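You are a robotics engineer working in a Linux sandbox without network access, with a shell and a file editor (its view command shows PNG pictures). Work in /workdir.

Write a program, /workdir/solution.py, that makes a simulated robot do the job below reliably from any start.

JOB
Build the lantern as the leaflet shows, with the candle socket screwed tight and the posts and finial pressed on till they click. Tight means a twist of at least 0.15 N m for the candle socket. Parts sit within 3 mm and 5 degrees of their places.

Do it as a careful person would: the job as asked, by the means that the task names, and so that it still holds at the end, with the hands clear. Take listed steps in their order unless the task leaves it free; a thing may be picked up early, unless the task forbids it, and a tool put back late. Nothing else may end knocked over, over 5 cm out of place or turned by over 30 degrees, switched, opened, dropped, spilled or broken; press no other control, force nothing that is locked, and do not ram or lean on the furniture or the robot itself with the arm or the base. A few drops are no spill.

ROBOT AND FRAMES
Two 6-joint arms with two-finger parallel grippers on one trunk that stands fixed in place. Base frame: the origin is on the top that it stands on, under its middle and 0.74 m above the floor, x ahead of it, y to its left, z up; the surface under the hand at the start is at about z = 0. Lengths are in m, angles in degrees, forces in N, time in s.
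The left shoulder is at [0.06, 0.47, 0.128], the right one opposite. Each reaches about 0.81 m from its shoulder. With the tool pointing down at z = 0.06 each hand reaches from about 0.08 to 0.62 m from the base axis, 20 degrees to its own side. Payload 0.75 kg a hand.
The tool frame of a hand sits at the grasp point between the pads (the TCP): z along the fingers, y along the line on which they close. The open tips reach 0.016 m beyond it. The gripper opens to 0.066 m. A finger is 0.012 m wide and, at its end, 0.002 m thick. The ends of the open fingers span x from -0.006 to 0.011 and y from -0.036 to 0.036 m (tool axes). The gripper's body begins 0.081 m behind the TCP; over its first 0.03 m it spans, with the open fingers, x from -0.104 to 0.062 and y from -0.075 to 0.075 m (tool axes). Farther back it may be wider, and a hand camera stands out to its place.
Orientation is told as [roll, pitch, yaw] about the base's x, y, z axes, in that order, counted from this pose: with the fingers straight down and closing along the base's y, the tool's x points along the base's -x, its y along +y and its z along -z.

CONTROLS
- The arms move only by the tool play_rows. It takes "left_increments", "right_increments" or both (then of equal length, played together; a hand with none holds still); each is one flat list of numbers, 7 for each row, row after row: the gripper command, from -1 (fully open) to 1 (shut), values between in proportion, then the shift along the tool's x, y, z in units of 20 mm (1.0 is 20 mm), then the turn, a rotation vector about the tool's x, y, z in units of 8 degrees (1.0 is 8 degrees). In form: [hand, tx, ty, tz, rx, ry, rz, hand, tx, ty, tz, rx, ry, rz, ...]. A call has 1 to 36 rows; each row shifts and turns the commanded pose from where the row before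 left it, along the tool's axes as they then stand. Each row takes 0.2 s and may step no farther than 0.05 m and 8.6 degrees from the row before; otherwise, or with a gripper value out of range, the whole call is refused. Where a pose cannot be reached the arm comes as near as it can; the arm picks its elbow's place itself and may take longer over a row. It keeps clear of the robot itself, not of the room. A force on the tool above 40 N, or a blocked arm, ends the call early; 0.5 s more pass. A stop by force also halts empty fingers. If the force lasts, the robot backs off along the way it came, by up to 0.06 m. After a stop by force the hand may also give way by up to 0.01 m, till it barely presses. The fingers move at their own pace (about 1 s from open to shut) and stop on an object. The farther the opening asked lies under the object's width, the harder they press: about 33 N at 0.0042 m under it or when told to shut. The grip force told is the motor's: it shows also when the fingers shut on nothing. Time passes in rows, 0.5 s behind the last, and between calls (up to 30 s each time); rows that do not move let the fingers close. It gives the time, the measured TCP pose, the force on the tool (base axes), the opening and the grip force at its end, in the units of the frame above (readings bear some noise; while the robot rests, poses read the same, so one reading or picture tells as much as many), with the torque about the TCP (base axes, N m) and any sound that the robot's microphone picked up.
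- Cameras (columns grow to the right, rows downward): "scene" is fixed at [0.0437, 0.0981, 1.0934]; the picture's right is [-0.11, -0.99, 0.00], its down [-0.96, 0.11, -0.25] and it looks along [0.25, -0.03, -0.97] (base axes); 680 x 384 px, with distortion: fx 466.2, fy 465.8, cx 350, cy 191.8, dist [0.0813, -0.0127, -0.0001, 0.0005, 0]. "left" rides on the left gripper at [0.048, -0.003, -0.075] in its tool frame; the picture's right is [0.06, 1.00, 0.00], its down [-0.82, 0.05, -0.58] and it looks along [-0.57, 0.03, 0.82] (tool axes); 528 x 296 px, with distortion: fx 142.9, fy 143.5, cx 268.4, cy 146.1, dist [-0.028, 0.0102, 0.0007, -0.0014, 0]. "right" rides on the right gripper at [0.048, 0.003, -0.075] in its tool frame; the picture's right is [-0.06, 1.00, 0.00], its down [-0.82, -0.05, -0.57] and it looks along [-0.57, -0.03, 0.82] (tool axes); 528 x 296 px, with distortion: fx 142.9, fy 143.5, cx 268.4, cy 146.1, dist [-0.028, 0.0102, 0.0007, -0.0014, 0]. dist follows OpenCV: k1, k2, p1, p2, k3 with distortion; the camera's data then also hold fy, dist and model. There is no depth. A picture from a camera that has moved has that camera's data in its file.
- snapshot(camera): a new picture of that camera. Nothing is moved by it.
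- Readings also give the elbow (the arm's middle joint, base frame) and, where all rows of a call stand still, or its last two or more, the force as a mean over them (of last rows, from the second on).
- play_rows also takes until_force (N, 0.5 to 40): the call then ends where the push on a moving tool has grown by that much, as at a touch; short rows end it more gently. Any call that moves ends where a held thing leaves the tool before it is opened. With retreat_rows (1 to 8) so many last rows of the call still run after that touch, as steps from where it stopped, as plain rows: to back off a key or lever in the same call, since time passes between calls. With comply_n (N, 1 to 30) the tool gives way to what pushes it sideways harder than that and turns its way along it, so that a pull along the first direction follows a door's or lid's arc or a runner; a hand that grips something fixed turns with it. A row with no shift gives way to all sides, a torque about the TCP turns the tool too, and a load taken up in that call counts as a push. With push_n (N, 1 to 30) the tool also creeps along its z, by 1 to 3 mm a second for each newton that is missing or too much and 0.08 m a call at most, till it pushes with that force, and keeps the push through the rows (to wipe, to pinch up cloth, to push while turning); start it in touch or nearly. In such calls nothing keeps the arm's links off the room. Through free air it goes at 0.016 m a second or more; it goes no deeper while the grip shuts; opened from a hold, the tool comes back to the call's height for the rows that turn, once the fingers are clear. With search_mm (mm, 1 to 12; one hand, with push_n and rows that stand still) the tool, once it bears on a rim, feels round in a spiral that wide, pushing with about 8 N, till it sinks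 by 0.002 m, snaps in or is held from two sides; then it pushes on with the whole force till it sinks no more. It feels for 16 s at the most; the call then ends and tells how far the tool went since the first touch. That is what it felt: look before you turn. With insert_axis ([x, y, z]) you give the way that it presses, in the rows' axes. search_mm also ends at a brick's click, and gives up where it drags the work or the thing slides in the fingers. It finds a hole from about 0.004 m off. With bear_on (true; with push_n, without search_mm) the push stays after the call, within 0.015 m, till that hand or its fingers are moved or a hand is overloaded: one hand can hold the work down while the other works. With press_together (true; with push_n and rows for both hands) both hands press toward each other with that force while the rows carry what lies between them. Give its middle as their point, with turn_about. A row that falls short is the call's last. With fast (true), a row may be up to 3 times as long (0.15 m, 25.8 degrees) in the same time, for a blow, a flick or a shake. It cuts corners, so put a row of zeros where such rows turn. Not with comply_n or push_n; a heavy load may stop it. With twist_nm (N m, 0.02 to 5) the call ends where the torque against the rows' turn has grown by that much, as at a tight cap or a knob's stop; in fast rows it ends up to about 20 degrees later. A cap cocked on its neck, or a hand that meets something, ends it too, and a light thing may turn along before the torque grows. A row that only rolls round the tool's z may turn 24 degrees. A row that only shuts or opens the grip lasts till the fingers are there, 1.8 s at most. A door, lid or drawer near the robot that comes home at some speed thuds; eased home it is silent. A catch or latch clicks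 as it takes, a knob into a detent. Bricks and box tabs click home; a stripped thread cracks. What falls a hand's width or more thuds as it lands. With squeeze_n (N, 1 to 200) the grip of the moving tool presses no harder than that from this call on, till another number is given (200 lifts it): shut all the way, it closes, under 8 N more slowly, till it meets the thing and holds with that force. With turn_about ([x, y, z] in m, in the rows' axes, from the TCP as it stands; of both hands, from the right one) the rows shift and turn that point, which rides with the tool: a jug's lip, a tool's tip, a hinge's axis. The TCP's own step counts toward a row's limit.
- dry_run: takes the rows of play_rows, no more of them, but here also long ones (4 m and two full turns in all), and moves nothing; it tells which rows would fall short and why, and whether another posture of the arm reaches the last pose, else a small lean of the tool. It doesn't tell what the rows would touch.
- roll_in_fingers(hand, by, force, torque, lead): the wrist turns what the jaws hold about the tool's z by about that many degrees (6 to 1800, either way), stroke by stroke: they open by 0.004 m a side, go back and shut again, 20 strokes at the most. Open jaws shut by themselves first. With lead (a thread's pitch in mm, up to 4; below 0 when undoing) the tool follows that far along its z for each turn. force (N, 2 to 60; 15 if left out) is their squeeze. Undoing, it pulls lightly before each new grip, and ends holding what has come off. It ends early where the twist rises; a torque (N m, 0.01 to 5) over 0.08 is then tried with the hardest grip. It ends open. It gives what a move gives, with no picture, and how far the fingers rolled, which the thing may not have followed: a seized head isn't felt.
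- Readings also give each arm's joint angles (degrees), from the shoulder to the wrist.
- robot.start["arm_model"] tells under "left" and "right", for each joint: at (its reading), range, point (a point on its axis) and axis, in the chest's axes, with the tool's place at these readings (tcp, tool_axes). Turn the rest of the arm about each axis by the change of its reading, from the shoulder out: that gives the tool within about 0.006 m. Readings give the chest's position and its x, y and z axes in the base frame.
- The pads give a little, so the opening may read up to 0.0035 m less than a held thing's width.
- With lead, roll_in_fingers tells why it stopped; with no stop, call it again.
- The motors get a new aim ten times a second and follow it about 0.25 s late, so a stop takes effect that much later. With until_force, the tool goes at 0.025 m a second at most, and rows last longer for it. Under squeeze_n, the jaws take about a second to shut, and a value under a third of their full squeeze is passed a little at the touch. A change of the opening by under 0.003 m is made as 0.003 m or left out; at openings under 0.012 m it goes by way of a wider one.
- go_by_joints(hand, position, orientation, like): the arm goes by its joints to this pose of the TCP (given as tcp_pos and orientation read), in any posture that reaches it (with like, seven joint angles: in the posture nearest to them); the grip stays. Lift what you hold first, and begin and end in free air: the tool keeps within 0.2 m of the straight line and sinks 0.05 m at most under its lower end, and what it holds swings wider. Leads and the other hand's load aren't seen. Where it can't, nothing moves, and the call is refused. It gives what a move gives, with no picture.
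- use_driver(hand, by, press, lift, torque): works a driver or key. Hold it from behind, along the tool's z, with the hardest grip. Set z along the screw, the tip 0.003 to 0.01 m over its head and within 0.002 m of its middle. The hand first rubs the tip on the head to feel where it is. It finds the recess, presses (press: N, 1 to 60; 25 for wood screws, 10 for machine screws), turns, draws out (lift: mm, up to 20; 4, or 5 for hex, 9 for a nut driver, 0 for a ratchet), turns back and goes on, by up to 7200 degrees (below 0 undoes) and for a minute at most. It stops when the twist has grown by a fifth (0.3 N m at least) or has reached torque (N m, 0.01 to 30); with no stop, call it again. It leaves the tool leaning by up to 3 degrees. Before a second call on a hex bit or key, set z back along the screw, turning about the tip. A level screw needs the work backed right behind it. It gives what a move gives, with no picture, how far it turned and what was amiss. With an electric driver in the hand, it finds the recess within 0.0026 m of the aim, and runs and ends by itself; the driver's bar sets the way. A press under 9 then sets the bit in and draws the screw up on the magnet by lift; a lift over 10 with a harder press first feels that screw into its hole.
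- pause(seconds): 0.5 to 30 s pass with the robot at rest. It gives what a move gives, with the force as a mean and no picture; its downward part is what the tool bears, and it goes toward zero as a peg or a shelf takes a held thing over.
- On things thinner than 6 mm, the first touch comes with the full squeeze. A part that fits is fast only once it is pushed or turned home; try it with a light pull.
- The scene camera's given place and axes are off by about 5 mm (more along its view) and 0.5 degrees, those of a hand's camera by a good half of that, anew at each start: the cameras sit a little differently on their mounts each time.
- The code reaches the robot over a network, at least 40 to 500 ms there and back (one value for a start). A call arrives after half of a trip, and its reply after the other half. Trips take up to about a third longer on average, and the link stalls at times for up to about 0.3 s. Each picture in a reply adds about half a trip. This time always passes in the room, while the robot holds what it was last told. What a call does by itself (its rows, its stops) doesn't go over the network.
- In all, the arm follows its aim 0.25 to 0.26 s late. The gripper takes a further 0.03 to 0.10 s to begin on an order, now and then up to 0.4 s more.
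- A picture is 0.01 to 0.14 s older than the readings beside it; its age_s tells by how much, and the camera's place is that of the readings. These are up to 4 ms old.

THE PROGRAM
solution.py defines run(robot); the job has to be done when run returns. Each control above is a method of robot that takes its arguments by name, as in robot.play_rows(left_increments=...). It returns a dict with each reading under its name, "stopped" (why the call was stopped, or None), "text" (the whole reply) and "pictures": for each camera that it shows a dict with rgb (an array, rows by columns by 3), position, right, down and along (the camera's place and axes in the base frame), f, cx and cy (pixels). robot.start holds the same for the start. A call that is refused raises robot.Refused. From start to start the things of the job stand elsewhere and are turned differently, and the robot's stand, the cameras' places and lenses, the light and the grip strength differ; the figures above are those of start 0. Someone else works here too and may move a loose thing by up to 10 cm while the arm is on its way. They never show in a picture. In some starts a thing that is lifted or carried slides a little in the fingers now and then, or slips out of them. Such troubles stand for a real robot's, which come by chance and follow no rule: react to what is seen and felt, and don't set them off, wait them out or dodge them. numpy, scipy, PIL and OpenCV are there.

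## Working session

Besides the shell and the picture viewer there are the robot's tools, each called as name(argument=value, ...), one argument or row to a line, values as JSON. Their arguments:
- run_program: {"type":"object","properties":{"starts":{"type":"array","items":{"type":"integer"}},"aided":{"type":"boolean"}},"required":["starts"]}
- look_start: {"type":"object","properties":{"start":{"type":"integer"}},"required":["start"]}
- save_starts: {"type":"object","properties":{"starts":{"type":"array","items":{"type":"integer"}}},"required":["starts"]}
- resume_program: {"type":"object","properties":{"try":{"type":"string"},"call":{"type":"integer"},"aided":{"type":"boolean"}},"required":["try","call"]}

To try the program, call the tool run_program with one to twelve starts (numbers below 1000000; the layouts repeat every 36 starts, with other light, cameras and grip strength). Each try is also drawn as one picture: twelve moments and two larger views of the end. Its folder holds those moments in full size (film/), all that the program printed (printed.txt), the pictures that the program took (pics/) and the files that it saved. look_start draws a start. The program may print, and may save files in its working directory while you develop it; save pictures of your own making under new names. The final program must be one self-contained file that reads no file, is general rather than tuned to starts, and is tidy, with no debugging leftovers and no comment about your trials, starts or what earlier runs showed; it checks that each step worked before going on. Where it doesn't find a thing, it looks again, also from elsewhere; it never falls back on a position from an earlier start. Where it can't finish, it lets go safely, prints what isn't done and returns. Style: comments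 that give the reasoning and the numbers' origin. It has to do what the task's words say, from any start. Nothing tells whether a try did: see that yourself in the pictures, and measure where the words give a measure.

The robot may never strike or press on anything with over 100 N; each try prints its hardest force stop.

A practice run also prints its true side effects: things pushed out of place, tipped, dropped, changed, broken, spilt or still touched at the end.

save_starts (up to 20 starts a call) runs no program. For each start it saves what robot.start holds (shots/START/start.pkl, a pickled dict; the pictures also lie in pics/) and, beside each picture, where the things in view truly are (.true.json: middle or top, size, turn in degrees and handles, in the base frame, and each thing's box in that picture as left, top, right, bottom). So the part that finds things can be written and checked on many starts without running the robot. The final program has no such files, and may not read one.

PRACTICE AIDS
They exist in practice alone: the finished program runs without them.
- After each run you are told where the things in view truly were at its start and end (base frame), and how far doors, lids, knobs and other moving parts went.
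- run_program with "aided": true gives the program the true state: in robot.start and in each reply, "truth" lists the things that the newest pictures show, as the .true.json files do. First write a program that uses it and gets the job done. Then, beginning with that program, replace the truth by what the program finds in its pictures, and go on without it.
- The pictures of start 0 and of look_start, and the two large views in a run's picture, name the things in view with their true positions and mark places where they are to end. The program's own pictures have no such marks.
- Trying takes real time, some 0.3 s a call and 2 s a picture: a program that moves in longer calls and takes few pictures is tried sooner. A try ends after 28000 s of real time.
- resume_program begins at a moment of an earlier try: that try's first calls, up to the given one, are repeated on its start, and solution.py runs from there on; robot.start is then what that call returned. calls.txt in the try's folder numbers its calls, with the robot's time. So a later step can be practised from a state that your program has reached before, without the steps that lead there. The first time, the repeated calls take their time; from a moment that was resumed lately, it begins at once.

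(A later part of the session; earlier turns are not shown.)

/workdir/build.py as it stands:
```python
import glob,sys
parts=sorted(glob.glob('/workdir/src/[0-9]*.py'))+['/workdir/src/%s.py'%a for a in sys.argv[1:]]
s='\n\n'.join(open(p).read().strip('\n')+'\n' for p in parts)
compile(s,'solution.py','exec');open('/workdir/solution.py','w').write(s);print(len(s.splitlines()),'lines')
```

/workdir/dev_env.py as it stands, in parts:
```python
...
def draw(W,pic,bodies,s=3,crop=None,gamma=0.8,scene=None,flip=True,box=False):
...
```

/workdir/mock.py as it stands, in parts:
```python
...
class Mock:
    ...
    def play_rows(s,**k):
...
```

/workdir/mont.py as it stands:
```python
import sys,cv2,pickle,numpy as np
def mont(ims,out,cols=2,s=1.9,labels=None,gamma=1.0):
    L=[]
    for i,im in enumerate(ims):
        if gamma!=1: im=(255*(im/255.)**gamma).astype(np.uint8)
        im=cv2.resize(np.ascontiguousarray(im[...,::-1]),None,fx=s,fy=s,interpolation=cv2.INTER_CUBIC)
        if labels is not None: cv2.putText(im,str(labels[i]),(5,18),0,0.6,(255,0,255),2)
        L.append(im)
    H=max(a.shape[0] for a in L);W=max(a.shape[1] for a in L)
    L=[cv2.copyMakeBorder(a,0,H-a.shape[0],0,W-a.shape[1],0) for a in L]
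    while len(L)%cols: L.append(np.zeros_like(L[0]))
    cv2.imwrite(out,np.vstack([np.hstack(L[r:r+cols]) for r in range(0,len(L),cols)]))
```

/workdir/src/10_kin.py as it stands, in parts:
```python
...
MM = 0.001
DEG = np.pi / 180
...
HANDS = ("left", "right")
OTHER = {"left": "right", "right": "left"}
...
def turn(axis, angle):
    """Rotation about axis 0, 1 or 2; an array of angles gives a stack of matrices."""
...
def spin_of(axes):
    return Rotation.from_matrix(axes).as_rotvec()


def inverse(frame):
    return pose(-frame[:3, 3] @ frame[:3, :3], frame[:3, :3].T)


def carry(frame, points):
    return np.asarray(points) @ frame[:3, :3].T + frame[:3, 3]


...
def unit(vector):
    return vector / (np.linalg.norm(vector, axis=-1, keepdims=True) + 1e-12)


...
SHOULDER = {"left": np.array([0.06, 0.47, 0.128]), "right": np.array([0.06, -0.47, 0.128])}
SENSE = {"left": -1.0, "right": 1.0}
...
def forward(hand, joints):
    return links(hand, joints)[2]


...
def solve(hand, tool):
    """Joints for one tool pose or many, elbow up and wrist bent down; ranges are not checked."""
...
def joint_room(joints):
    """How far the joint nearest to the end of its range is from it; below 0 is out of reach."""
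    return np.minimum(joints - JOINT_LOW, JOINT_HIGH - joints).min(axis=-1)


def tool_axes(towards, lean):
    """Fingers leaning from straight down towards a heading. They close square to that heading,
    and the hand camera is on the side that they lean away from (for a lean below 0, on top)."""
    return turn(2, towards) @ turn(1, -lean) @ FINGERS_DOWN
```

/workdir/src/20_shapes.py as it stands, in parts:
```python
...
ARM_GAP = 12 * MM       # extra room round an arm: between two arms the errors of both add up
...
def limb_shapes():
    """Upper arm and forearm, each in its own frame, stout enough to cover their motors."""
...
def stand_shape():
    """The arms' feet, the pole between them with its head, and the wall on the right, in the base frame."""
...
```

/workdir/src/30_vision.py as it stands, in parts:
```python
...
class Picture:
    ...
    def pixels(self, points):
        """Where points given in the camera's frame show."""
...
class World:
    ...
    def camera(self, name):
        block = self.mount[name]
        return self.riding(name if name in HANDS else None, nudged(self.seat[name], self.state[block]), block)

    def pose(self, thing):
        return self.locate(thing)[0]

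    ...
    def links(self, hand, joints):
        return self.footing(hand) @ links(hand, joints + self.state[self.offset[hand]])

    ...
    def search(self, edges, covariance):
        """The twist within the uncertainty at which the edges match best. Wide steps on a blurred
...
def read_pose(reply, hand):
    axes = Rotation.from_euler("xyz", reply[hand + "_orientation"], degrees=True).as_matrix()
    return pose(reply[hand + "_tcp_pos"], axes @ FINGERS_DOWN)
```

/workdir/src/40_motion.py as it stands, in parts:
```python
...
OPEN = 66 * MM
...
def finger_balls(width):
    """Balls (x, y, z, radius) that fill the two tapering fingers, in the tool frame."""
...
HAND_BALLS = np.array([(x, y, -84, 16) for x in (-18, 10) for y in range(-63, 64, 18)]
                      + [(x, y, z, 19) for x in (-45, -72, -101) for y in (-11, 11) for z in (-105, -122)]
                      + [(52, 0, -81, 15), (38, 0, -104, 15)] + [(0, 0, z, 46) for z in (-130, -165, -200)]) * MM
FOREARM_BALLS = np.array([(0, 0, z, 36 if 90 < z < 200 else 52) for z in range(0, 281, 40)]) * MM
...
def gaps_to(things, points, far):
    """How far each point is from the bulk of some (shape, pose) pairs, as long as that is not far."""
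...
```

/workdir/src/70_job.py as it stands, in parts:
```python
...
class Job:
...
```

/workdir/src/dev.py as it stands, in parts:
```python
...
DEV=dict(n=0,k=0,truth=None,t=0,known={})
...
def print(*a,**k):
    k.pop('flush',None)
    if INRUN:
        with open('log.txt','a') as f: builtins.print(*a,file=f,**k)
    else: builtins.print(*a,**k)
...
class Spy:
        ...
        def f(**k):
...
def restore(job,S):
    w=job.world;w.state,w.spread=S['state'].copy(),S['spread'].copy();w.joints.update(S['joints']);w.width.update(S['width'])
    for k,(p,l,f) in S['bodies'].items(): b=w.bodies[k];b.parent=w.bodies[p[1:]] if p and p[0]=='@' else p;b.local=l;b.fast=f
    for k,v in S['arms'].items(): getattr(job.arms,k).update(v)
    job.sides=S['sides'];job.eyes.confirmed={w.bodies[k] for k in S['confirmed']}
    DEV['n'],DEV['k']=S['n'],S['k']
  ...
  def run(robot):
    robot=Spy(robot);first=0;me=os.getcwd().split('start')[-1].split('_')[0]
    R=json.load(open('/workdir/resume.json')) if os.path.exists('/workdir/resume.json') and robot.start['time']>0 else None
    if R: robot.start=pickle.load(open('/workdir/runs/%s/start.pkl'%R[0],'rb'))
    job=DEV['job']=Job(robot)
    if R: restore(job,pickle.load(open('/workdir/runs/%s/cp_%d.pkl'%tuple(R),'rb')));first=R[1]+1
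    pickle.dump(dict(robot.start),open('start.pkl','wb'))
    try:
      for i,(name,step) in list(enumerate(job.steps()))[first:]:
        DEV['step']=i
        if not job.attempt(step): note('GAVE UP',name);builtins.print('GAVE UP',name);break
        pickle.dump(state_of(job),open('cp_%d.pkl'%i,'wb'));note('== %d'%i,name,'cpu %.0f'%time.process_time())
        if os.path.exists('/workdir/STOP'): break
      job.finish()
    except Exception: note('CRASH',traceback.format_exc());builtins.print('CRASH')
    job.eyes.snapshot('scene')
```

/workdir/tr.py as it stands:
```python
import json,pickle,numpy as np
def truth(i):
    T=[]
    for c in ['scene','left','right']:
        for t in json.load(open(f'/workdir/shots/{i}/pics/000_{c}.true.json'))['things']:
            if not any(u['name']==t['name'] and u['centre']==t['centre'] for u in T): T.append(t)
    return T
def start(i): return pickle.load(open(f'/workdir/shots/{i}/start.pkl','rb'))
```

```bash
cd /workdir && cat dev_env.py lk.py; sed -n 1,60p mock.py
```

```text
import glob as _g, pickle, sys, time
for _f in sorted(_g.glob('/workdir/src/[0-9]*.py')): exec(compile(open(_f).read(),_f,'exec'))
from mont import mont
from tr import truth,start
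np.set_printoptions(linewidth=200,suppress=True,precision=4)
def draw(W,pic,bodies,s=3,crop=None,gamma=0.8,scene=None,flip=True,box=False):
    im=cv2.resize((255*(pic.rgb/255.)**gamma).astype(np.uint8),None,fx=s,fy=s,interpolation=cv2.INTER_CUBIC)
    allp=[]
    for b in bodies:
        if b.local is None: continue
        e=Edges(pic,W.camera(pic.camera)[0],[(b.shape,np.eye(4))],W.pose(b),scene or W.scene())
        for u,sg,cr in zip(e.pixel,e.signed,e.crease):
            cv2.circle(im,tuple(np.round(((u+0.5)*s-0.5)*8).astype(int)),9,(0,255,0) if sg else (0,255,255) if cr else (255,0,255),-1,cv2.LINE_AA,3);allp.append(u)
    if box and allp:
        c=(np.min(allp,0)+np.max(allp,0))/2;x0,y0=np.clip(c-box/2,0,pic.size-box).astype(int);crop=(x0,y0,x0+box,y0+box)
    if crop: im=im[crop[1]*s:crop[3]*s,crop[0]*s:crop[2]*s]
    return im[::-1,::-1] if flip and pic.camera!='scene' else im

def qof(r,h): return np.radians(np.array(r[h+'_joint angles'])[[0,1,3,4,5,6]])
SHORT={'lantern base':'base','drip dish':'dish','lantern candle':'candle','candle socket':'socket','roof finial':'finial','tin roof':'roof','top frame':'frame','post holder':'holder','pane holder':'rack','grooved post':'post'}
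def shape_of(n):
    if n.startswith('post'): return post_shape()
    if n in('red','green','blue','yellow'): return pane_shape(n)
    return globals()[n+'_shape']()
def true_poses(T):
    if isinstance(T,dict): T=list(T.values())
    out={};k=0
    for t in T:
        n=SHORT.get(t['name'],t['name'].split()[0]);c=np.array(t['centre']);R=turn(2,t['yaw']*DEG);z0=t['foot_top_z'][0]
        if n in('tack','leaflet') or n not in list(SHORT.values())+['red','green','blue','yellow']: continue
        if n=='post': n='post%d'%k;k+=1;z0+=0.014
        if n in('socket','finial'):
            R=turn(2,t['yaw']*DEG+LYING[n])@turn(1,t['tilt']*DEG);out[n]=pose(c-R[:,2]*t['size'][2]/2,R)
        else: out[n]=pose([c[0],c[1],z0],R)
    C=[out[k] for k in('green','blue','red','yellow') if k in out]
    if 'rack' not in out and len(C)==4: out['rack']=pose(np.mean([c[:3,3] for c in C],0)*(1,1,0),C[0][:3,:3])
    P=[out['post%d'%i] for i in range(k)]
    if 'holder' not in out and k==4: out['holder']=pose(np.mean([c[:3,3] for c in P],0)*(1,1,0),turn(2,heading(P[3][:3,3]-P[0][:3,3])))
    if 'holder' in out and k<4:
        for i in range(4): out['post%d'%i]=out['holder']@pose([POST_SLOTS[i],0,0.024])
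    return out
LYING={'socket':np.pi,'finial':np.pi}
def true_world(S,T,sig=(.5*MM,.5*MM,.3*MM,.1*DEG,.1*DEG,.4*DEG)):
    W=World(S)
    for n,P in true_poses(T).items(): W.put(W.add(n,shape_of(n)),P,sig)
    return W
def set_arm(W,r,pic=None):
    for h in HANDS:
        P=read_pose(r,h)
        if pic is not None and pic.camera==h: P=pic.given@inverse(W.seat[h])
        W.read_joints(h,solve(h,P));W.width[h]=r[h+'_width']
def add_furniture(W,pic=None):
    b=W.add('shelves',shelves_shape());l=W.add('leaflet',leaflet_shape())
    if pic is None: return
    def scan(body,frames,sig):
        best=(-1,None)
        for F in frames:
            W.put(body,F,sig);e=Edges(pic,W.camera('scene')[0],[(body.shape,np.eye(4))],F,W.scene())
            if len(e)<30: continue
            e.keep(np.random.permutation(len(e))[:200])
            g=np.arange(-.026,.027,.002);tr=np.array([(x,y,0,0,0,0) for x in g for y in g])
            s=e.score(pic.tint,e.pixel+np.einsum('nij,tj->tni',e.motion,tr),1.25)
            if s.max()>best[0]: best=(s.max(),nudged(F,tr[s.argmax()]))
        W.put(body,best[1],sig);return best[0]
    a=scan(l,[pose([x,y,0],turn(2,a*DEG)@turn(1,30*DEG)) for x in np.arange(.35,.61,.05) for y in np.arange(-.05,.26,.05) for a in(-3,0,3)],[.003,.003,0,0,0,.02])
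    c=scan(b,[pose([x,y,0]) for x in(.49,.54,.59) for y in np.arange(-.05,.21,.05)],[.003,.003,0,0,0,0])
    return a,c
# python3 lk.py RUN n1,n2,... body1,body2 [box] [after]
from dev_env import *
exec(open('src/dev.py').read())
def load(run,n,after=False):
    class R:
        start=pickle.load(open(run+'/start.pkl','rb'));Refused=Exception
    job=Job(R);cam,data,S,T=pickle.load(open(run+'/looks/%03d.pkl'%n,'rb'))
    if after and os.path.exists(run+'/looks/%03d_after.pkl'%n): S=pickle.load(open(run+'/looks/%03d_after.pkl'%n,'rb'))
    restore(job,S);return job,Picture(cam,data),T
def rundir(x): return 'runs/%s_start%s'%tuple(x.split('_')) if '_' in x else sorted(_g.glob('runs/%s*'%x))[0]
import glob as _g
if __name__=='__main__':
    run=rundir(sys.argv[1]);ims=[];ns=[int(x) for x in sys.argv[2].split(',')];box=int(sys.argv[4]) if len(sys.argv)>4 else 0
    for n in ns:
        job,pic,T=load(run,n,not(len(sys.argv)>5 and sys.argv[5]=='b'));w=job.world
        B=[w.bodies[b] for b in sys.argv[3].split(',') if b in w.bodies]
        s=max(1,min(6,(1800//min(len(ns),3))//box)) if box else (3 if len(ns)==1 else 2)
        im=draw(w,pic,B,s=s,box=False,flip=False)
        if box:
            b=B[-1];c=pic.pixels(carry(inverse(w.camera(pic.camera)[0])@w.pose(b),np.vstack(b.shape.corners).mean(0)))
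            x0,y0=np.clip(c-box/2,0,pic.size-box).astype(int);im=im[y0*s:(y0+box)*s,x0*s:(x0+box)*s]
        ims.append(im[::-1,::-1] if pic.camera!='scene' else im)
    mont(ims,'v/a.png',cols=min(len(ns),3) if box else 1 if len(ns)<3 else 2,s=1 if box or len(ns)<3 else 0.85,labels=ns)
# kinematic dry run of the whole job on true layouts: python3 mock.py 0 1 2
from dev_env import *
import feas,traceback
lean=lambda T:int(round(np.arccos(np.clip(-T[2,2],-1,1))/DEG*(1 if T[2,0]<=1e-6 else -1)))
class Mock:
    class Refused(Exception): pass
    def __init__(s,i):
        s.start=start(i);s.cmd={h:read_pose(s.start,h) for h in HANDS};s.q={h:solve(h,s.cmd[h]) for h in HANDS};s.w={h:OPEN for h in HANDS};s.t=0;s.turn=0;s.calls=0;s.gap=1
    def play_rows(s,**k):
        h='left' if 'left_increments' in k else 'right';rows=np.reshape(k[h+'_increments'],(-1,7));assert 1<=len(rows)<=36;stopped=None
        for r in rows:
            assert np.linalg.norm(r[1:4])*.02<=.05 and np.linalg.norm(r[4:])*8<=(24 if not r[1:6].any() else 8.6)
            s.cmd[h]=s.cmd[h]@pose(r[1:4]*.02,spin(r[4:]*8*DEG));q=solve(h,s.cmd[h]);d=q-s.q[h];s.q[h]+=np.sign(d)*np.maximum(abs(d)-lag(q),0)
            s.t+=.3 if 'twist_nm' in k else max(.2,np.linalg.norm(r[1:4])*.02/.025) if 'until_force' in k else .2
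            if 'twist_nm' in k:
                s.turn+=r[6]*8
                if s.turn>1080: stopped='grew';s.cmd[h]=forward(h,s.q[h]);break
        s.t+=1.1;s.calls+=1
        s.w[h]=OPEN*(1-rows[-1,0])/2 or s.how.width-1.5*MM
        out=dict(stopped=stopped,heard='snap',time=s.t)
        for g in HANDS:
            T=forward(g,s.q[g]);out[g+'_tcp_pos']=T[:3,3];out[g+'_orientation']=Rotation.from_matrix(T[:3,:3]@FINGERS_DOWN).as_euler('xyz',degrees=True);out[g+'_width']=s.w[g]
        return out
def look(self,hand,*bodies,**k):
    self.robot.t+=.5;self.confirmed|=set(bodies);return {b:1. for b in bodies if b is not None and not b.fast}
Eyes.look=look;Eyes.check_table=lambda s:None;Eyes.see_fingers=lambda s,p:None
def overlook(self,*a):
    W=self.robot.W
    for k,b in W.bodies.items():
        if k in self.world.bodies: self.world.put(self.world.bodies[k],W.pose(b),doubt(1,0,1,0))
Eyes.overlook=overlook
_ap=Job.approach
def ap(self,part,how,hand,grip): self.arms.robot.how=how;return _ap(self,part,how,hand,grip)
Job.approach=ap
_tk=Job.take
def tk(self,part,how,plan): OUT.append('%s:%s%d(%.0f)'%(part.name[:3],plan.hand[0],lean(self.world.pose(part)@plan.grip),plan.cost));return _tk(self,part,how,plan)
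Job.take=tk
_sd=Job.set_down
def sd(self,part,how,carrier,place): OUT[-1]+='%d%s'%(lean(self.world.pose(carrier)@place@inverse(part.local)),'' if carrier else 'R');return _sd(self,part,how,carrier,place)
Job.set_down=sd
_sw=Job.sweep
def sw(self): r=_sw(self);OUT.append('sw%s%.0f'%(r[0][0],r[2]/DEG));return r
Job.sweep=sw
_lo=lookout
def lookout(*a,**k):
    r=_lo(*a,**k)
    if len(a)>3 and r[0]>5.5: OUT[-1]+='!L%.0f'%min(r[0],99)
    return r
if __name__=='__main__':
  for i in map(int,sys.argv[1:]):
    R=Mock(i);R.W=feas.world(i);OUT=[];t=time.time()
    try:
        job=Job(R)
        for name,step in job.steps():
            if not job.attempt(step): OUT.append('GAVE UP '+name);break
        job.finish()
    except Exception: traceback.print_exc()
    print(i,' '.join(OUT),'| %.0fs %d calls cpu %.0f'%(R.t,R.calls,time.time()-t),flush=True)
```

```bash
cd /workdir && cat > lk.py <<'EOF'
# python3 lk.py RUN n1,n2,... body1,body2 [box] [b]
from dev_env import *
exec(open('src/dev.py').read())
def load(run,n,after=False):
    class R:
        start=pickle.load(open(run+'/start.pkl','rb'));Refused=Exception
    job=Job(R);cam,data,S,T=pickle.load(open(run+'/looks/%03d.pkl'%n,'rb'))
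    if after and os.path.exists(run+'/looks/%03d_after.pkl'%n): S=pickle.load(open(run+'/looks/%03d_after.pkl'%n,'rb'))
    restore(job,S);DEV['truth']=T;DEV['job']=job;return job,Picture(cam,data),T
def loadcp(run,i):
    class R:
        start=pickle.load(open(run+'/start.pkl','rb'));Refused=Exception
    job=Job(R);restore(job,pickle.load(open(run+'/cp_%d.pkl'%i,'rb')));return job
def rundir(x): return 'runs/%s_start%s'%tuple(x.split('_')) if '_' in x else sorted(_g.glob('runs/%s*'%x))[0]
def body(w,n): return next(b for k,b in w.bodies.items() if k.replace(' pane','').replace(' ','')==n)
import glob as _g
if __name__=='__main__':
    ims=[];box=int(sys.argv[4]) if len(sys.argv)>4 else 0
    items=[x.split(':') if ':' in x else (sys.argv[1],x) for x in sys.argv[2].split(',')];N=len(items);cols=min(N,4 if N in(4,7,8) else 3)
    for r,n in items:
        job,pic,T=load(rundir(r),int(n),not(len(sys.argv)>5 and sys.argv[5]=='b'));w=job.world
        B=[body(w,b) for b in sys.argv[3].split(',') if b!='-']
        s=max(1,min(6,(1500//cols)//box)) if box else (2 if N<3 else 1)
        im=draw(w,pic,[b for b in B if b.known] if '-' not in sys.argv[3] else [],s=s,box=False,flip=False)
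        if box:
            b=B[-1];c=pic.pixels(carry(inverse(w.camera(pic.camera)[0])@w.pose(b),b.shape.corners.mean(0)))
            x0,y0=np.clip(c-box/2,0,pic.size-box).astype(int);im=im[y0*s:(y0+box)*s,x0*s:(x0+box)*s]
        ims.append(im[::-1,::-1] if pic.camera!='scene' else im)
    mont(ims,'v/a.png',cols=cols if box else 1 if N<3 else 2,s=1,labels=[n for r,n in items])
EOF
python3 lk.py 019_9 12,019_2:12,019_14:13 candle 80 && grep -A3 "FIND candle" runs/019_start2/log.txt runs/019_start14/log.txt | cut -c1-250; grep "look1[23]" runs/019_start14/log.txt runs/019_start2/log.txt
```

```text
runs/019_start2/log.txt: FIND candle
runs/019_start2/log.txt-  #28 t142 l r16  F[ 1  0 -5] w65.9  
runs/019_start2/log.txt-  #29 t148 r r24  F[-4 -6  1] w65.9  
runs/019_start2/log.txt-  search candle right k12 True err 38 1s
--
runs/019_start14/log.txt: FIND candle
runs/019_start14/log.txt-  #27 t135 l r8  F[ 0 -2 -6] w66.0  
runs/019_start14/log.txt-  #28 t140 r r24  F[2 1 4] w66.0  
runs/019_start14/log.txt-  search candle right k13 False err -1 1s
runs/019_start14/log.txt:  look12 l holder:0.83(0.6 0.0d)E[0.2 1.1 0.1] socket:0.94(43.8 168.9d)E[3.7 3.7 -0.6] finial:1.00(0.6 0.1d)E[0.9 0.8 0.0]
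runs/019_start14/log.txt:  look13 r base:0.86(0.2 0.1d)E[3.0 2.1 -0.0] rack:0.64(0.2 0.2d)E[1.8 0.9 0.1] holder:0.54(0.0 0.0d) candle:0.67(16.7 2.4d)E[-278.3 -523.9 -0.5] dish:0.94(0.2 0.0d)E[0.6 0.4 0.1]
runs/019_start2/log.txt:  look12 r base:0.85(0.3 0.1d)E[2.7 0.4 -0.0] holder:0.94(0.9 0.1d) candle:0.65(10.5 103.8d)E[19.2 30.3 -21.3] finial:0.86(0.5 0.0d)E[1.6 1.6 0.1] socket:0.81(0.6 1.2d)E[0.9 0.9 -0.8]
```

View /workdir/v/a.png

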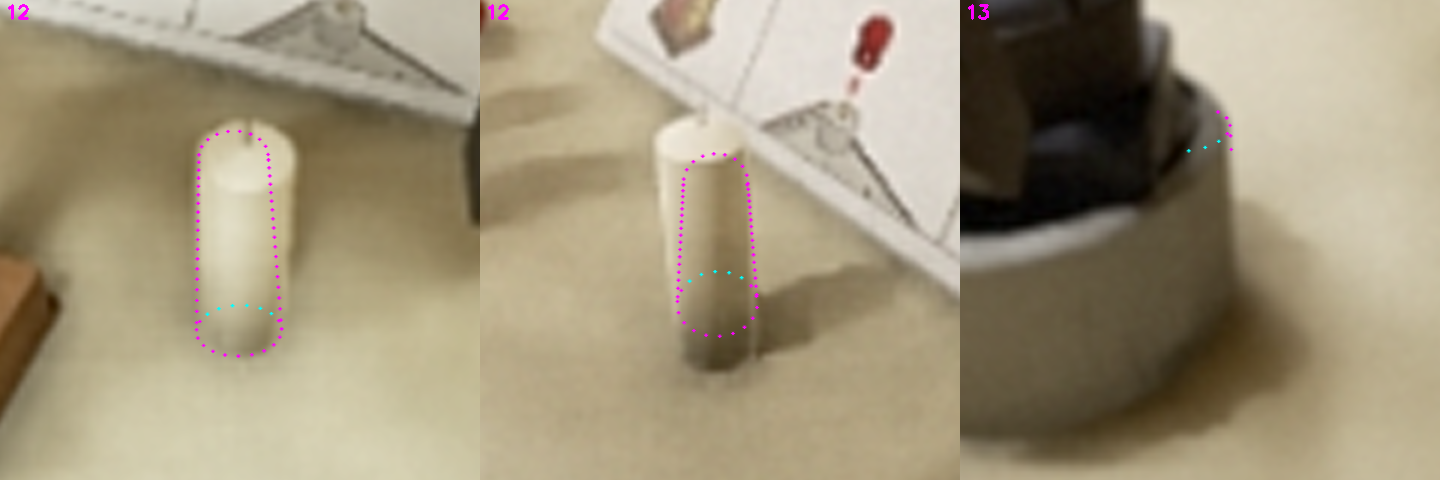

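```bash
cd /workdir && awk '/== 0/,/== 1/' runs/019_start2/log.txt | cut -c1-150 | sed 's/force on tool changed by as much as was asked/F/'; awk '/== 1/,/TROUBLE/' runs/019_start23/log.txt | cut -c1-150; grep -A12 "^#6[01] " runs/019_start23/texts.txt | cut -c1-400 | head -40
```

```text
== 0 finding the parts cpu 84
TAKE dish left lean 0 cost 1.0
  #32 t155 l r15  F[1 1 4] w65.9  
     err [0.0 0.5 -0.1]mm [-0.4 0.1 0.2]d
  look14 l dish:0.72(0.1 0.1d)E[2.1 0.7 -0.1]
  #34 t159 l r8 {'until_force': 10} F[2 0 3] w65.9  
     err [-0.1 -1.7 -0.9]mm [-0.2 -0.0 0.0]d
   short -0.9
  look15 l dish:0.68(0.2 0.1d)E[2.2 0.9 -0.1]
  #36 t163 l r3 {'squeeze_n': 8} F[2 0 2] w51.8  
  #37 t164 l r4  F[ 1  2 -6] w51.8  
     err [0.6 -1.3 0.0]mm [-0.0 -0.1 0.0]d
SET dish on base lean 0
  #39 t169 l r13  F[0 0 3] w51.4  
     err [-0.1 -0.4 -2.6]mm [0.6 -0.4 -0.1]d
  look17 l base:0.95(0.1 0.1d)E[3.5 0.3 0.0] dish:0.92(3.8 2.6d)E[0.6 0.7 0.2]
  #41 t172 l r5  F[1 0 3] w51.4  
  look18 l base:1.00(0.1 0.0d)E[3.6 0.4 0.0] dish:0.91(0.2 0.1d)E[-0.1 0.6 0.9]
  #43 t175 l r5  F[ 0 -1  4] w51.4  
  #44 t177 l r5  F[0 2 2] w51.4  
  #45 t179 l r9 {'until_force': 10} F[0 0 1] w51.4 row 9 (left hand): F 
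     err [-0.4 -0.5 6.6]mm [-0.1 0.2 -0.2]d
  #46 t181 l r4 {'until_force': 10} F[ 2 -1  2] w51.4 row 3 (left hand): F 
     err [-0.4 -0.5 6.6]mm [-0.1 0.2 -0.2]d
   short 6.6
  #47 t183 l r5  F[-1 -1 -5] w51.4  
     err [-0.2 -0.5 -0.0]mm [0.2 0.1 0.0]d
  #48 t185 l r5  F[0 0 2] w51.4  
     err [-0.1 1.3 -2.4]mm [0.5 0.2 0.3]d
  look19 l base:0.97(0.1 0.0d)E[3.5 0.5 0.0] dish:0.91(0.2 0.5d)E[0.2 0.8 0.3]
  #50 t188 l r5  F[-1  0  3] w51.4  
  look20 l base:0.99(0.0 0.0d)E[3.5 0.5 0.0] dish:0.90(0.0 0.1d)E[0.2 0.8 0.4]
  #52 t190 l r5  F[0 0 3] w51.4  
  #53 t192 l r5  F[ 0 -2  3] w51.4  
  #54 t195 l r9 {'until_force': 10} F[ 0 -2  2] w51.4 row 9 (left hand): F 
     err [-0.4 -0.7 6.7]mm [-0.1 0.2 -0.3]d
  #55 t197 l r4 {'until_force': 10} F[ 1 -2  0] w51.4 row 3 (left hand): F 
     err [-0.4 -0.7 6.7]mm [-0.1 0.2 -0.2]d
   short 6.7
  #56 t198 l r5  F[ 1 -1 -6] w51.4  
     err [-0.0 2.0 0.0]mm [1.0 -0.1 0.5]d
  #57 t200 l r5  F[0 1 2] w51.4  
     err [-1.7 3.2 -0.5]mm [1.3 0.3 0.7]d
  look21 l base:0.96(0.8 0.0d)E[3.3 0.3 0.0] dish:0.90(0.1 0.3d)E[0.0 0.7 1.4]
  #59 t203 l r5  F[1 1 2] w51.4  
  look22 l base:0.98(0.1 0.1d)E[3.3 0.2 0.0] dish:0.91(0.1 0.2d)E[-0.1 0.9 0.5]
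  #61 t206 l r5  F[1 0 3] w51.4  
  #62 t208 l r9 {'until_force': 10} F[ 0 -2  2] w50.6 row 9 (left hand): F 
     err [-0.1 -0.8 7.0]mm [-0.2 -0.2 0.3]d
  #63 t210 l r4 {'until_force': 10} F[ 1 -1  2] w50.6 row 3 (left hand): F 
     err [-0.1 -0.9 7.0]mm [-0.3 -0.2 0.1]d
   short 7.0
  #64 t212 l r5  F[ 0 -1 -6] w50.6  
     err [-0.0 0.7 -1.5]mm [0.2 0.1 0.1]d
  #65 t214 l r5  F[ 1 -1  2] w50.6  
     err [-0.6 1.1 -2.3]mm [0.4 0.2 0.2]d
  look23 l base:0.96(0.3 0.0d)E[3.1 0.4 0.0] dish:0.84(2.1 4.9d)E[1.2 0.3 0.3]
  #67 t217 l r6  F[0 2 2] w50.6  
  look24 l base:0.95(0.1 0.0d)E[3.2 0.3 0.0] dish:0.90(0.5 0.5d)E[0.5 0.2 0.4]
  #69 t220 l r5  F[-1  2  2] w50.6  
  #70 t222 l r9 {'until_force': 10} F[0 0 1] w50.2 row 7 (left hand): F 
     err [0.6 -0.5 11.5]mm [-0.0 -0.1 -0.0]d
  #71 t224 l r5 {'until_force': 10} F[ 0 -2  2] w50.2 row 3 (left hand): F 
     err [0.6 -0.3 11.5]mm [0.0 -0.2 -0.0]d
   short 11.5
  the dish has slipped out
TROUBLE the dish has slipped out 
  #72 t226 l r3  F[2 0 3] w64.2  
  #73 t227 l r3  F[ 0 -1 -5] w64.3  
     err [-0.9 1.4 -1.7]mm [0.2 0.1 -0.4]d
 FIND dish
  #75 t234 r r24  F[ 6 -2  5] w65.9  
  #76 t236 l r4  F[-1  0 -4] w64.3  
  look26 l base:0.90(0.3 0.1d)E[3.3 0.4 0.0] rack:0.39(0.1 0.0d) holder:0.90(0.3 0.1d)E[0.6 0.6 -0.0] frame:0.83(0.3 0.1d)E[4.0 1.6 -0.5] roof:0.80(0.
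   astray 2.2 [0.3 1.1 1.9]mm [-0.3 0.2 -75.0]d
== 1 the drip dish cpu 90
== 1 the drip dish cpu 72
TAKE socket left lean -36 cost 2.4
  #54 t174 l r28  F[0 1 4] w42.5  {'left hand out of reach, approached as far as the arm can': "row 24 (row 24: the arm would meet the robot's body; s
     err [4.8 4.0 16.3]mm [-0.8 -1.0 1.1]d
  search socket left k23 True err 0 1s
  look23 l socket:0.78(2.2 1.2d)E[-0.2 -0.4 -0.5]
  #56 t177 l r5  F[1 4 1] w42.5  {'left hand out of reach, approached as far as the arm can': "row 3 (row 3: the arm would meet the robot's body; shor
  #57 t178 l r5  F[-1  0  4] w42.5  {'left hand out of reach, approached as far as the arm can': "row 3 (row 3: the arm would meet the robot's body; s
  #58 t179 l r5  F[0 1 0] w42.5  {'left hand out of reach, approached as far as the arm can': "row 3 (row 3: the arm would meet the robot's body; shor
  #59 t180 l r5  F[-2  2  4] w42.5  {'left hand out of reach, approached as far as the arm can': "row 3 (row 3: the arm would meet the robot's body; s
  #60 t181 l r5  F[2 5 0] w42.5  {'left hand out of reach, approached as far as the arm can': "row 3 (row 3: the arm would meet the robot's body; shor
  #61 t182 l r8 {'until_force': 10} F[3 5 0] w42.5  {'left hand out of reach, approached as far as the arm can': "row 1 (row 1: the arm would meet the
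     err [3.1 6.0 54.6]mm [1.1 -0.7 0.9]d
   short 54.6
  the socket does not let the fingers down round it
TROUBLE the socket does not let the fingers down round it 
#60 play_rows
time: 181.4
left_tcp_pos: [0.2168, 0.4796, 0.0745]
left_orientation: [-1.0, 35.6, 101.3]
left_contact_force: [2.3, 4.7, -0.3]
left_ft_torque: [-0.03, 0.1, -0.09]
left_width: 0.0425
left_grasp_force: 0.0
left_joint angles: [-43.3, -20.7, 0.0, 150.7, 31.8, 72.7, 42.4]
left_elbow: [0.0229, 0.435, 0.4301]
left hand out of reach, approached as far as the arm can: row 3 (row 3: the arm would meet the robot's body; short by 0.008 m and 1.0 degrees)
right_tcp_pos: [0.2518, -0.5351, 0.2959]
right_orientation: [4.4, -1.2, -21.4]
--
#61 play_rows
time: 182.2
left_tcp_pos: [0.2168, 0.4793, 0.0743]
left_orientation: [-1.0, 35.6, 101.3]
left_contact_force: [2.7, 5.0, 0.1]
left_ft_torque: [-0.04, 0.11, -0.09]
left_width: 0.0425
left_grasp_force: 0.0
left_joint angles: [-43.2, -20.8, 0.0, 150.8, 31.9, 72.7, 42.4]
left_elbow: [0.0229, 0.435, 0.4301]
left hand out of reach, approached as far as the arm can: row 1 (row 1: the arm would meet the robot's body; short by 0.005 m and 0.0 degrees)
right_tcp_pos: [0.2518, -0.5351, 0.2959]
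right_orientation: [4.4, -1.2, -21.4]
```

```bash
cd /workdir
cat > src/probe.py <<'EOF'
import pickle, os
def run(robot):
    me=int(os.getcwd().split('start')[-1].split('_')[0]);hand=HANDS[me%2];rng=np.random.default_rng(me)
    T0=read_pose(robot.start,hand);q0=solve(hand,T0);out=[]
    # other arm out of the way
    o=OTHER[hand];To=pose(SHOULDER[o]*(1,1,0)+turn(2,-SENSE[o]*60*DEG)@(0.25,0,0.3),tool_axes(-SENSE[o]*60*DEG,0))
    rows=[];last=read_pose(robot.start,o)
    for T in forward(o,np.linspace(solve(o,last),solve(o,To),36)[1:]):
        s=inverse(last)@T;rows+=[-1,*(s[:3,3]/.02),*(spin_of(s[:3,:3])/(8*DEG))];last=T
    r0=robot.play_rows(**{o+'_increments':rows})
    for n in range(700):
        while True:
            if me<2: p=SHOULDER[hand]*(1,1,0)+turn(2,rng.uniform(-100,100)*DEG)@(rng.uniform(.05,.22),0,rng.uniform(.01,.16))
            elif n%2: p=np.array([rng.uniform(-.05,.14),rng.uniform(-.15,.15),rng.uniform(.01,.3)])
            else: p=np.array([rng.uniform(0,.5),rng.uniform(-.3,.6)*-SENSE[hand],rng.uniform(.01,.35)])
            T=pose(p,tool_axes(rng.uniform(0,6.28),rng.uniform(-95,95)*DEG));q=solve(hand,T)
            if joint_room(q)>0 and q[4]>20*DEG: break
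        far=solve(hand,pose(p+(unit((p-SHOULDER[hand])*(1,1,0))*.12+(0,0,.06) if me<2 else (.15,0,.05)),T[:3,:3]))
        if joint_room(far)<0 or np.abs(far-q).max()>100*DEG: far=(q+q0)/2
        Q=np.vstack([np.linspace(q0,far,17)[1:],np.linspace(far,q,21)[1:]]);rows=[];last=T0
        for T in forward(hand,Q):
            s=inverse(last)@T;rows+=[-1,*(s[:3,3]/.02),*(spin_of(s[:3,:3])/(8*DEG))];last=T
        try: r=robot.dry_run(**{hand+'_increments':rows})
        except robot.Refused as e: r=dict(text='REFUSED %s'%e)
        out.append((hand,Q,r))
        if n%50==49: pickle.dump((out,dict(r0)),open('probe.pkl','wb'))
EOF
python3 build.py probe; for s in 9 14 23; do grep -E "squeeze_n': 8|dish:|short" runs/019_start$s/log.txt | awk '/squeeze/{f=1} f' | head -7 | cut -c1-130; done
```

```text
2167 lines
  #33 t107 l r3 {'squeeze_n': 8} F[ 0 -2  4] w53.3  
  look17 l base:0.97(0.1 0.0d)E[6.6 2.6 -0.2] dish:0.97(0.8 0.8d)E[0.2 0.6 0.3]
  look18 l base:0.99(0.0 0.0d)E[6.5 2.6 -0.2] dish:0.94(0.1 0.1d)E[-0.3 0.3 0.6]
   short 2.1
  look19 l base:0.85(0.2 0.0d)E[6.6 2.4 -0.2] dish:0.91(0.2 0.5d)E[-0.0 0.2 0.7]
  look20 l base:0.87(0.2 0.0d)E[6.5 2.6 -0.2] dish:0.91(1.4 0.5d)E[-0.1 0.3 1.1]
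   short 0.5
  #37 t160 l r3 {'squeeze_n': 8} F[ 0 -1  3] w54.0  
  look18 l base:0.96(0.0 0.1d)E[2.7 2.2 -0.0] dish:0.97(0.3 0.5d)E[0.9 0.5 1.3]
  look19 l base:0.99(0.1 0.0d)E[2.7 2.1 -0.0] dish:0.99(0.1 0.1d)E[0.4 0.3 1.2]
   short 2.6
  look20 l base:0.86(0.4 0.0d)E[2.7 1.7 -0.0] dish:0.98(0.2 0.5d)E[0.2 0.9 0.9]
  look21 l base:0.93(0.1 0.0d)E[2.7 1.8 -0.0] dish:0.96(1.2 0.3d)E[0.3 0.8 1.0]
   short 1.3
  #37 t143 l r3 {'squeeze_n': 8} F[-1  0  3] w54.7  
  look18 l base:0.97(0.0 0.1d)E[-3.6 -1.7 -0.2] dish:0.91(0.4 0.8d)E[-0.0 -0.0 1.6]
  look19 l base:0.98(0.1 0.0d)E[-3.5 -1.6 -0.1] dish:0.86(0.0 0.2d)E[0.5 -0.7 1.3]
   short 2.4
  look20 l base:0.81(0.3 0.0d)E[-3.3 -1.4 -0.1] dish:0.86(0.4 0.3d)E[-0.1 0.0 1.0]
  look21 l base:0.98(0.3 0.0d)E[-3.5 -1.7 -0.1] dish:0.96(1.3 0.8d)E[-0.1 0.2 1.0]
  #54 t174 l r28  F[0 1 4] w42.5  {'left hand out of reach, approached as far as the arm can': "row 24 (row 24: the arm would meet
```

run_program(
  starts=[0,1,2,3],
  aided=true,
)

```text
start 0: the program ran to its end; ended at 71 s after 701 calls; force stops 0; side effects: none; picture: runs/020_start0/film.png
truly, at the start (base frame, m): lantern base middle [0.365, 0.074, 0.026], turned 174.0 degrees; drip dish middle [0.166, 0.12, 0.006], turned -153.0 degrees; lantern candle middle [0.475, 0.241, 0.031], turned 107.0 degrees; blue pane middle [0.268, -0.143, 0.072], turned -72.0 degrees; yellow pane middle [0.354, -0.115, 0.072], turned -72.0 degrees; red pane middle [0.311, -0.129, 0.072], turned -72.0 degrees; green pane middle [0.222, -0.157, 0.072], turned -72.0 degrees; top frame middle [0.434, -0.31, 0.007], turned 18.0 degrees; tin roof middle [0.238, -0.328, 0.04], turned -23.0 degrees; candle socket middle [0.505, 0.381, 0.015], turned 117.0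 degrees; grooved post middle [0.292, 0.38, 0.088], turned -75.0 degrees; grooved post middle [0.306, 0.325, 0.088], turned -75.0 degrees; grooved post middle [0.32, 0.271, 0.088], turned -75.0 degrees; grooved post middle [0.334, 0.217, 0.088], turned -75.0 degrees; roof finial middle [0.285, 0.454, 0.013], turned -59.0 degrees; post holder middle [0.313, 0.298, 0.012], turned -75.0 degrees
truly, at the end (base frame, m): lantern base middle [0.365, 0.074, 0.026], turned 174.0 degrees; drip dish middle [0.166, 0.12, 0.006], turned -153.0 degrees; lantern candle middle [0.475, 0.241, 0.031], turned 107.0 degrees; blue pane middle [0.268, -0.143, 0.072], turned -72.0 degrees; yellow pane middle [0.354, -0.115, 0.072], turned -72.0 degrees; red pane middle [0.311, -0.129, 0.072], turned -72.0 degrees; green pane middle [0.222, -0.157, 0.072], turned -72.0 degrees; top frame middle [0.434, -0.31, 0.007], turned 18.0 degrees; tin roof middle [0.238, -0.328, 0.04], turned -23.0 degrees; candle socket middle [0.505, 0.381, 0.015], turned 117.0 degrees; grooved post middle [0.292, 0.38, 0.088], turned -75.0 degrees; grooved post middle [0.306, 0.325, 0.088], turned -75.0 degrees; grooved post middle [0.32, 0.271, 0.088], turned -75.0 degrees; grooved post middle [0.334, 0.217, 0.088], turned -75.0 degrees; roof finial middle [0.285, 0.454, 0.013], turned -59.0 degrees; post holder middle [0.313, 0.298, 0.012], turned -75.0 degrees

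start 1: the program ran to its end; ended at 43 s after 701 calls; force stops 0; side effects: none; picture: runs/020_start1/film.png
truly, at the start (base frame, m): lantern base middle [0.276, 0.1, 0.026], turned -87.0 degrees; drip dish middle [0.425, 0.052, 0.006], turned -20.0 degrees; lantern candle middle [0.115, 0.146, 0.031], turned -39.0 degrees; blue pane middle [0.329, -0.084, 0.072], turned -72.0 degrees; yellow pane middle [0.415, -0.056, 0.072], turned -72.0 degrees; red pane middle [0.372, -0.07, 0.072], turned -72.0 degrees; green pane middle [0.283, -0.099, 0.072], turned -72.0 degrees; top frame middle [0.394, -0.311, 0.007], turned 130.0 degrees; tin roof middle [0.196, -0.309, 0.04], turned 84.0 degrees; candle socket middle [0.134, 0.332, 0.015], turned 112.0 degrees; grooved post middle [0.346, 0.398, 0.088], turned -86.0 degrees; grooved post middle [0.35, 0.342, 0.088], turned -86.0 degrees; grooved post middle [0.354, 0.286, 0.088], turned -86.0 degrees; grooved post middle [0.357, 0.23, 0.088], turned -86.0 degrees; roof finial middle [0.492, 0.352, 0.013], turned 133.0 degrees; post holder middle [0.352, 0.314, 0.012], turned -86.0 degrees
truly, at the end (base frame, m): lantern base middle [0.276, 0.1, 0.026], turned -87.0 degrees; drip dish middle [0.425, 0.052, 0.006], turned -20.0 degrees; lantern candle middle [0.115, 0.146, 0.031], turned -39.0 degrees; blue pane middle [0.329, -0.084, 0.072], turned -72.0 degrees; yellow pane middle [0.415, -0.056, 0.072], turned -72.0 degrees; red pane middle [0.372, -0.07, 0.072], turned -72.0 degrees; green pane middle [0.283, -0.099, 0.072], turned -72.0 degrees; top frame middle [0.394, -0.311, 0.007], turned 130.0 degrees; tin roof middle [0.196, -0.309, 0.04], turned 84.0 degrees; candle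 socket middle [0.134, 0.332, 0.015], turned 112.0 degrees; grooved post middle [0.346, 0.398, 0.088], turned -86.0 degrees; grooved post middle [0.35, 0.342, 0.088], turned -86.0 degrees; grooved post middle [0.354, 0.286, 0.088], turned -86.0 degrees; grooved post middle [0.357, 0.23, 0.088], turned -86.0 degrees; roof finial middle [0.492, 0.352, 0.013], turned 133.0 degrees; pane holder middle [0.349, -0.077, 0.017], turned -72.0 degrees

start 2: the program ran to its end; ended at 292 s after 701 calls; force stops 0; side effects: none; picture: runs/020_start2/film.png
truly, at the start (base frame, m): lantern base middle [0.183, 0.166, 0.026], turned 35.0 degrees; drip dish middle [0.213, 0.371, 0.006], turned -79.0 degrees; lantern candle middle [0.451, 0.087, 0.031], turned -13.0 degrees; blue pane middle [0.177, -0.124, 0.072], turned -70.0 degrees; yellow pane middle [0.261, -0.093, 0.072], turned -70.0 degrees; red pane middle [0.219, -0.109, 0.072], turned -70.0 degrees; green pane middle [0.132, -0.141, 0.072], turned -70.0 degrees; top frame middle [0.45, -0.3, 0.007], turned -111.0 degrees; tin roof middle [0.195, -0.322, 0.04], turned 138.0 degrees; candle socket middle [0.378, -0.003, 0.015], turned -16.0 degrees; grooved post middle [0.364, 0.352, 0.088], turned -95.0 degrees; grooved post middle [0.359, 0.296, 0.088], turned -95.0 degrees; grooved post middle [0.354, 0.24, 0.088], turned -95.0 degrees; grooved post middle [0.35, 0.184, 0.088], turned -95.0 degrees; roof finial middle [0.454, 0.336, 0.013], turned 156.0 degrees; post holder middle [0.357, 0.268, 0.012], turned -95.0 degrees
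truly, at the end (base frame, m): lantern base middle [0.183, 0.166, 0.026], turned 35.0 degrees; drip dish middle [0.213, 0.371, 0.006], turned -79.0 degrees; lantern candle middle [0.451, 0.087, 0.031], turned -13.0 degrees; blue pane middle [0.177, -0.124, 0.072], turned -70.0 degrees; yellow pane middle [0.261, -0.093, 0.072], turned -70.0 degrees; red pane middle [0.219, -0.109, 0.072], turned -70.0 degrees; green pane middle [0.132, -0.141, 0.072], turned -70.0 degrees; top frame middle [0.45, -0.3, 0.007], turned -111.0 degrees; tin roof middle [0.195, -0.322, 0.04], turned 138.0 degrees; candle socket middle [0.378, -0.003, 0.015], turned -16.0 degrees; grooved post middle [0.364, 0.352, 0.088], turned -95.0 degrees; grooved post middle [0.359, 0.296, 0.088], turned -95.0 degrees; grooved post middle [0.354, 0.24, 0.088], turned -95.0 degrees; grooved post middle [0.35, 0.184, 0.088], turned -95.0 degrees; roof finial middle [0.454, 0.336, 0.013], turned 156.0 degrees; post holder middle [0.357, 0.268, 0.012], turned -95.0 degrees

start 3: the program ran to its end; ended at 221 s after 701 calls; force stops 0; side effects: none; picture: runs/020_start3/film.png
truly, at the start (base frame, m): lantern base middle [0.236, 0.179, 0.026], turned -143.0 degrees; drip dish middle [0.458, 0.213, 0.006], turned 100.0 degrees; lantern candle middle [0.169, 0.612, 0.031], turned -101.0 degrees; blue pane middle [0.272, -0.033, 0.072], turned -76.0 degrees; yellow pane middle [0.359, -0.012, 0.072], turned -76.0 degrees; red pane middle [0.315, -0.022, 0.072], turned -76.0 degrees; green pane middle [0.225, -0.044, 0.072], turned -76.0 degrees; top frame middle [0.417, -0.224, 0.007], turned -28.0 degrees; tin roof middle [0.095, -0.216, 0.04], turned 97.0 degrees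; candle socket middle [0.275, 0.489, 0.015], turned -158.0 degrees; grooved post middle [0.444, 0.469, 0.088], turned -101.0 degrees; grooved post middle [0.433, 0.414, 0.088], turned -101.0 degrees; grooved post middle [0.423, 0.359, 0.088], turned -101.0 degrees; grooved post middle [0.412, 0.304, 0.088], turned -101.0 degrees; roof finial middle [0.176, 0.335, 0.013], turned 92.0 degrees; tack tin middle [0.64, -0.35, 0.146], turned -90.0 degrees
truly, at the end (base frame, m): lantern base middle [0.236, 0.179, 0.026], turned -143.0 degrees; drip dish middle [0.458, 0.213, 0.006], turned 100.0 degrees; lantern candle middle [0.169, 0.612, 0.031], turned -101.0 degrees; blue pane middle [0.272, -0.033, 0.072], turned -76.0 degrees; yellow pane middle [0.359, -0.012, 0.072], turned -76.0 degrees; red pane middle [0.315, -0.022, 0.072], turned -76.0 degrees; green pane middle [0.225, -0.044, 0.072], turned -76.0 degrees; top frame middle [0.417, -0.224, 0.007], turned -28.0 degrees; tin roof middle [0.095, -0.216, 0.04], turned 97.0 degrees; candle socket middle [0.275, 0.489, 0.015], turned -158.0 degrees; grooved post middle [0.444, 0.469, 0.088], turned -101.0 degrees; grooved post middle [0.433, 0.414, 0.088], turned -101.0 degrees; grooved post middle [0.423, 0.359, 0.088], turned -101.0 degrees; grooved post middle [0.412, 0.304, 0.088], turned -101.0 degrees; roof finial middle [0.176, 0.335, 0.013], turned 92.0 degrees; tack tin middle [0.64, -0.35, 0.146], turned -90.0 degrees
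```

```bash
cd /workdir; python3 - <<'EOF'
import pickle,re,collections
for s in range(4):
    out,r0=pickle.load(open('runs/020_start%d/probe.pkl'%s,'rb'))
    c=collections.Counter(re.sub(r'[-\d.]+','N',r['text'])[:130] for h,Q,r in out)
    print(s,len(out),c.most_common(4))
print(out[2][2].keys())
for h,Q,r in [o for o in out if 'body' in o[2]['text']][:2]: print(r['text'][:700])
EOF
```

```text
0 700 [('every row is in reach', 388), ("left hand would fall short: row N, N, N (row N: the arm would meet the robot's body; short by N m and N degrees; no clear posture ", 35), ("left hand would fall short: row N, N (row N: the arm would meet the robot's body; short by N m and N degrees; no clear posture rea", 34), ("left hand would fall short: row N (row N: the arm would meet the robot's body; short by N m and N degrees; no clear posture reache", 32)]
1 700 [('every row is in reach', 359), ("right hand would fall short: row N, N, N, N, N, N (row N: the arm would meet the robot's body; short by N m and N degrees; no clea", 34), ("right hand would fall short: row N (row N: the arm would meet the robot's body; short by N m and N degrees; no clear posture reach", 33), ("right hand would fall short: row N, N, N, N, N, N, N (row N: the arm would meet the robot's body; short by N m and N degrees; no c", 32)]
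2 700 [('every row is in reach', 539), ("left hand would fall short: row N, N (row N: the arm would meet the robot's body; short by N m and N degrees; no clear posture rea", 20), ("left hand would fall short: row N (row N: the arm would meet the robot's body; short by N m and N degrees; no clear posture reache", 15), ("left hand would fall short: row N, N, N, N, N, N, N (row N: the arm would meet the robot's body; short by N m and N degrees; no cl", 13)]
3 700 [('every row is in reach', 510), ("right hand would fall short: row N, N (row N: the arm would meet the robot's body; short by N m and N degrees; no clear posture re", 18), ("right hand would fall short: row N, N, N (row N: the arm would meet the robot's body; short by N m and N degrees; no clear posture", 17), ("right hand would fall short: row N, N, N, N (row N: the arm would meet the robot's body; short by N m and N degrees; no clear post", 17)]
dict_keys(['stopped', 'text', 'every row is in reach', 'truth', 'pictures'])
right hand would fall short: row 25, 26, 27, 28, 29, 30, 31, 32, 33, 34, 35, 36 (row 25: the arm would meet the robot's body; short by 0.007 m and 0.0 degrees; no clear posture reaches the last pose from here)
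right hand would fall short: row 35, 36 (row 35: the arm would meet the robot's body; short by 0.027 m and 6.0 degrees; no clear posture reaches the last pose from here)
```

```bash
cd /workdir && cat > pb.py <<'EOF'
from dev_env import *
import re
def data(ss):
    D=[]
    for s in ss:
        out,r0=pickle.load(open('runs/020_start%d/probe.pkl'%s,'rb'))
        for h,Q,r in out:
            t=r['text']
            if 'every row' in t: D.append((h,Q[-1],None,Q));continue
            m=re.search(r'\(row (\d+): ([^;]*);',t)
            if not m or 'body' not in m.group(2): continue
            k=int(m.group(1))-1
            if k>0: D.append((h,Q[k-1],Q[k],Q[:k]))
    return D
if __name__=='__main__':
    import collections
    for s in range(4):
        out,r0=pickle.load(open('runs/020_start%d/probe.pkl'%s,'rb'))
        print(collections.Counter((re.search(r'\(row (\d+): ([^;]*);',r['text']) or [0,0,r['text'][:40]])[2] for h,Q,r in out))
    upper,fore=limb_shapes();stand=stand_shape()
    for ss in ((0,1),(2,3)):
        D=data(ss);rows=[]
        for h,a,b,Q in D:
            if b is None: continue
            L=links(h,b);f=[]
            for balls in (HAND_BALLS,finger_balls(OPEN)):
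                p=carry(L[2],balls[:,:3]);f.append((gaps_to([(stand,np.eye(4))],p,.2)-balls[:,3]).min())
                f.append((gaps_to([(upper,L[0])],p,.2)-balls[:,3]).min()+ARM_GAP)
            p=carry(L[1],FOREARM_BALLS[:,:3]);f.append((gaps_to([(stand,np.eye(4))],p,.2)-FOREARM_BALLS[:,3]).min())
            rows.append(np.array(f)/MM)
        rows=np.array(rows);print(len(rows),'least gap at blocked',np.percentile(rows.min(1),[0,10,50,75,90,97,100]).round(),np.bincount(rows.argmin(1)))
        for k in range(5):
            m=rows.argmin(1)==k
            if m.any(): print(k,m.sum(),np.percentile(rows[m,k],[0,10,50,75,90,97,100]).round())
EOF
export OMP_NUM_THREADS=1 OPENBLAS_NUM_THREADS=1; python3 pb.py
```

```text
Counter({'every row is in reach': 388, "the arm would meet the robot's body": 312})
Counter({'every row is in reach': 359, "the arm would meet the robot's body": 341})
Counter({'every row is in reach': 539, "the arm would meet the robot's body": 161})
Counter({'every row is in reach': 510, "the arm would meet the robot's body": 190})
653 least gap at blocked [-54. -19.   7.  23.  32.  38.  47.] [262  21 342  25   3]
0 262 [-54. -18.  10.  21.  28.  36.  41.]
1 21 [-23. -20.  -7.  -3.  16.  21.  23.]
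2 342 [-32. -20.   8.  27.  34.  40.  47.]
3 25 [-20. -18.  -3.  -2.   1.   2.   3.]
4 3 [-19. -15.  -1.   8.  14.  17.  18.]
351 least gap at blocked [-54. -39. -21. -14.  -6.  20.  43.] [165   0 119   3  64]
0 165 [-53. -38. -23. -17. -11.  16.  27.]
2 119 [-35. -25. -14. -10.  -2.  32.  43.]
3 3 [-9. -8. -4. -4. -4. -4. -4.]
4 64 [-54. -50. -36. -28. -24. -21. -20.]
```

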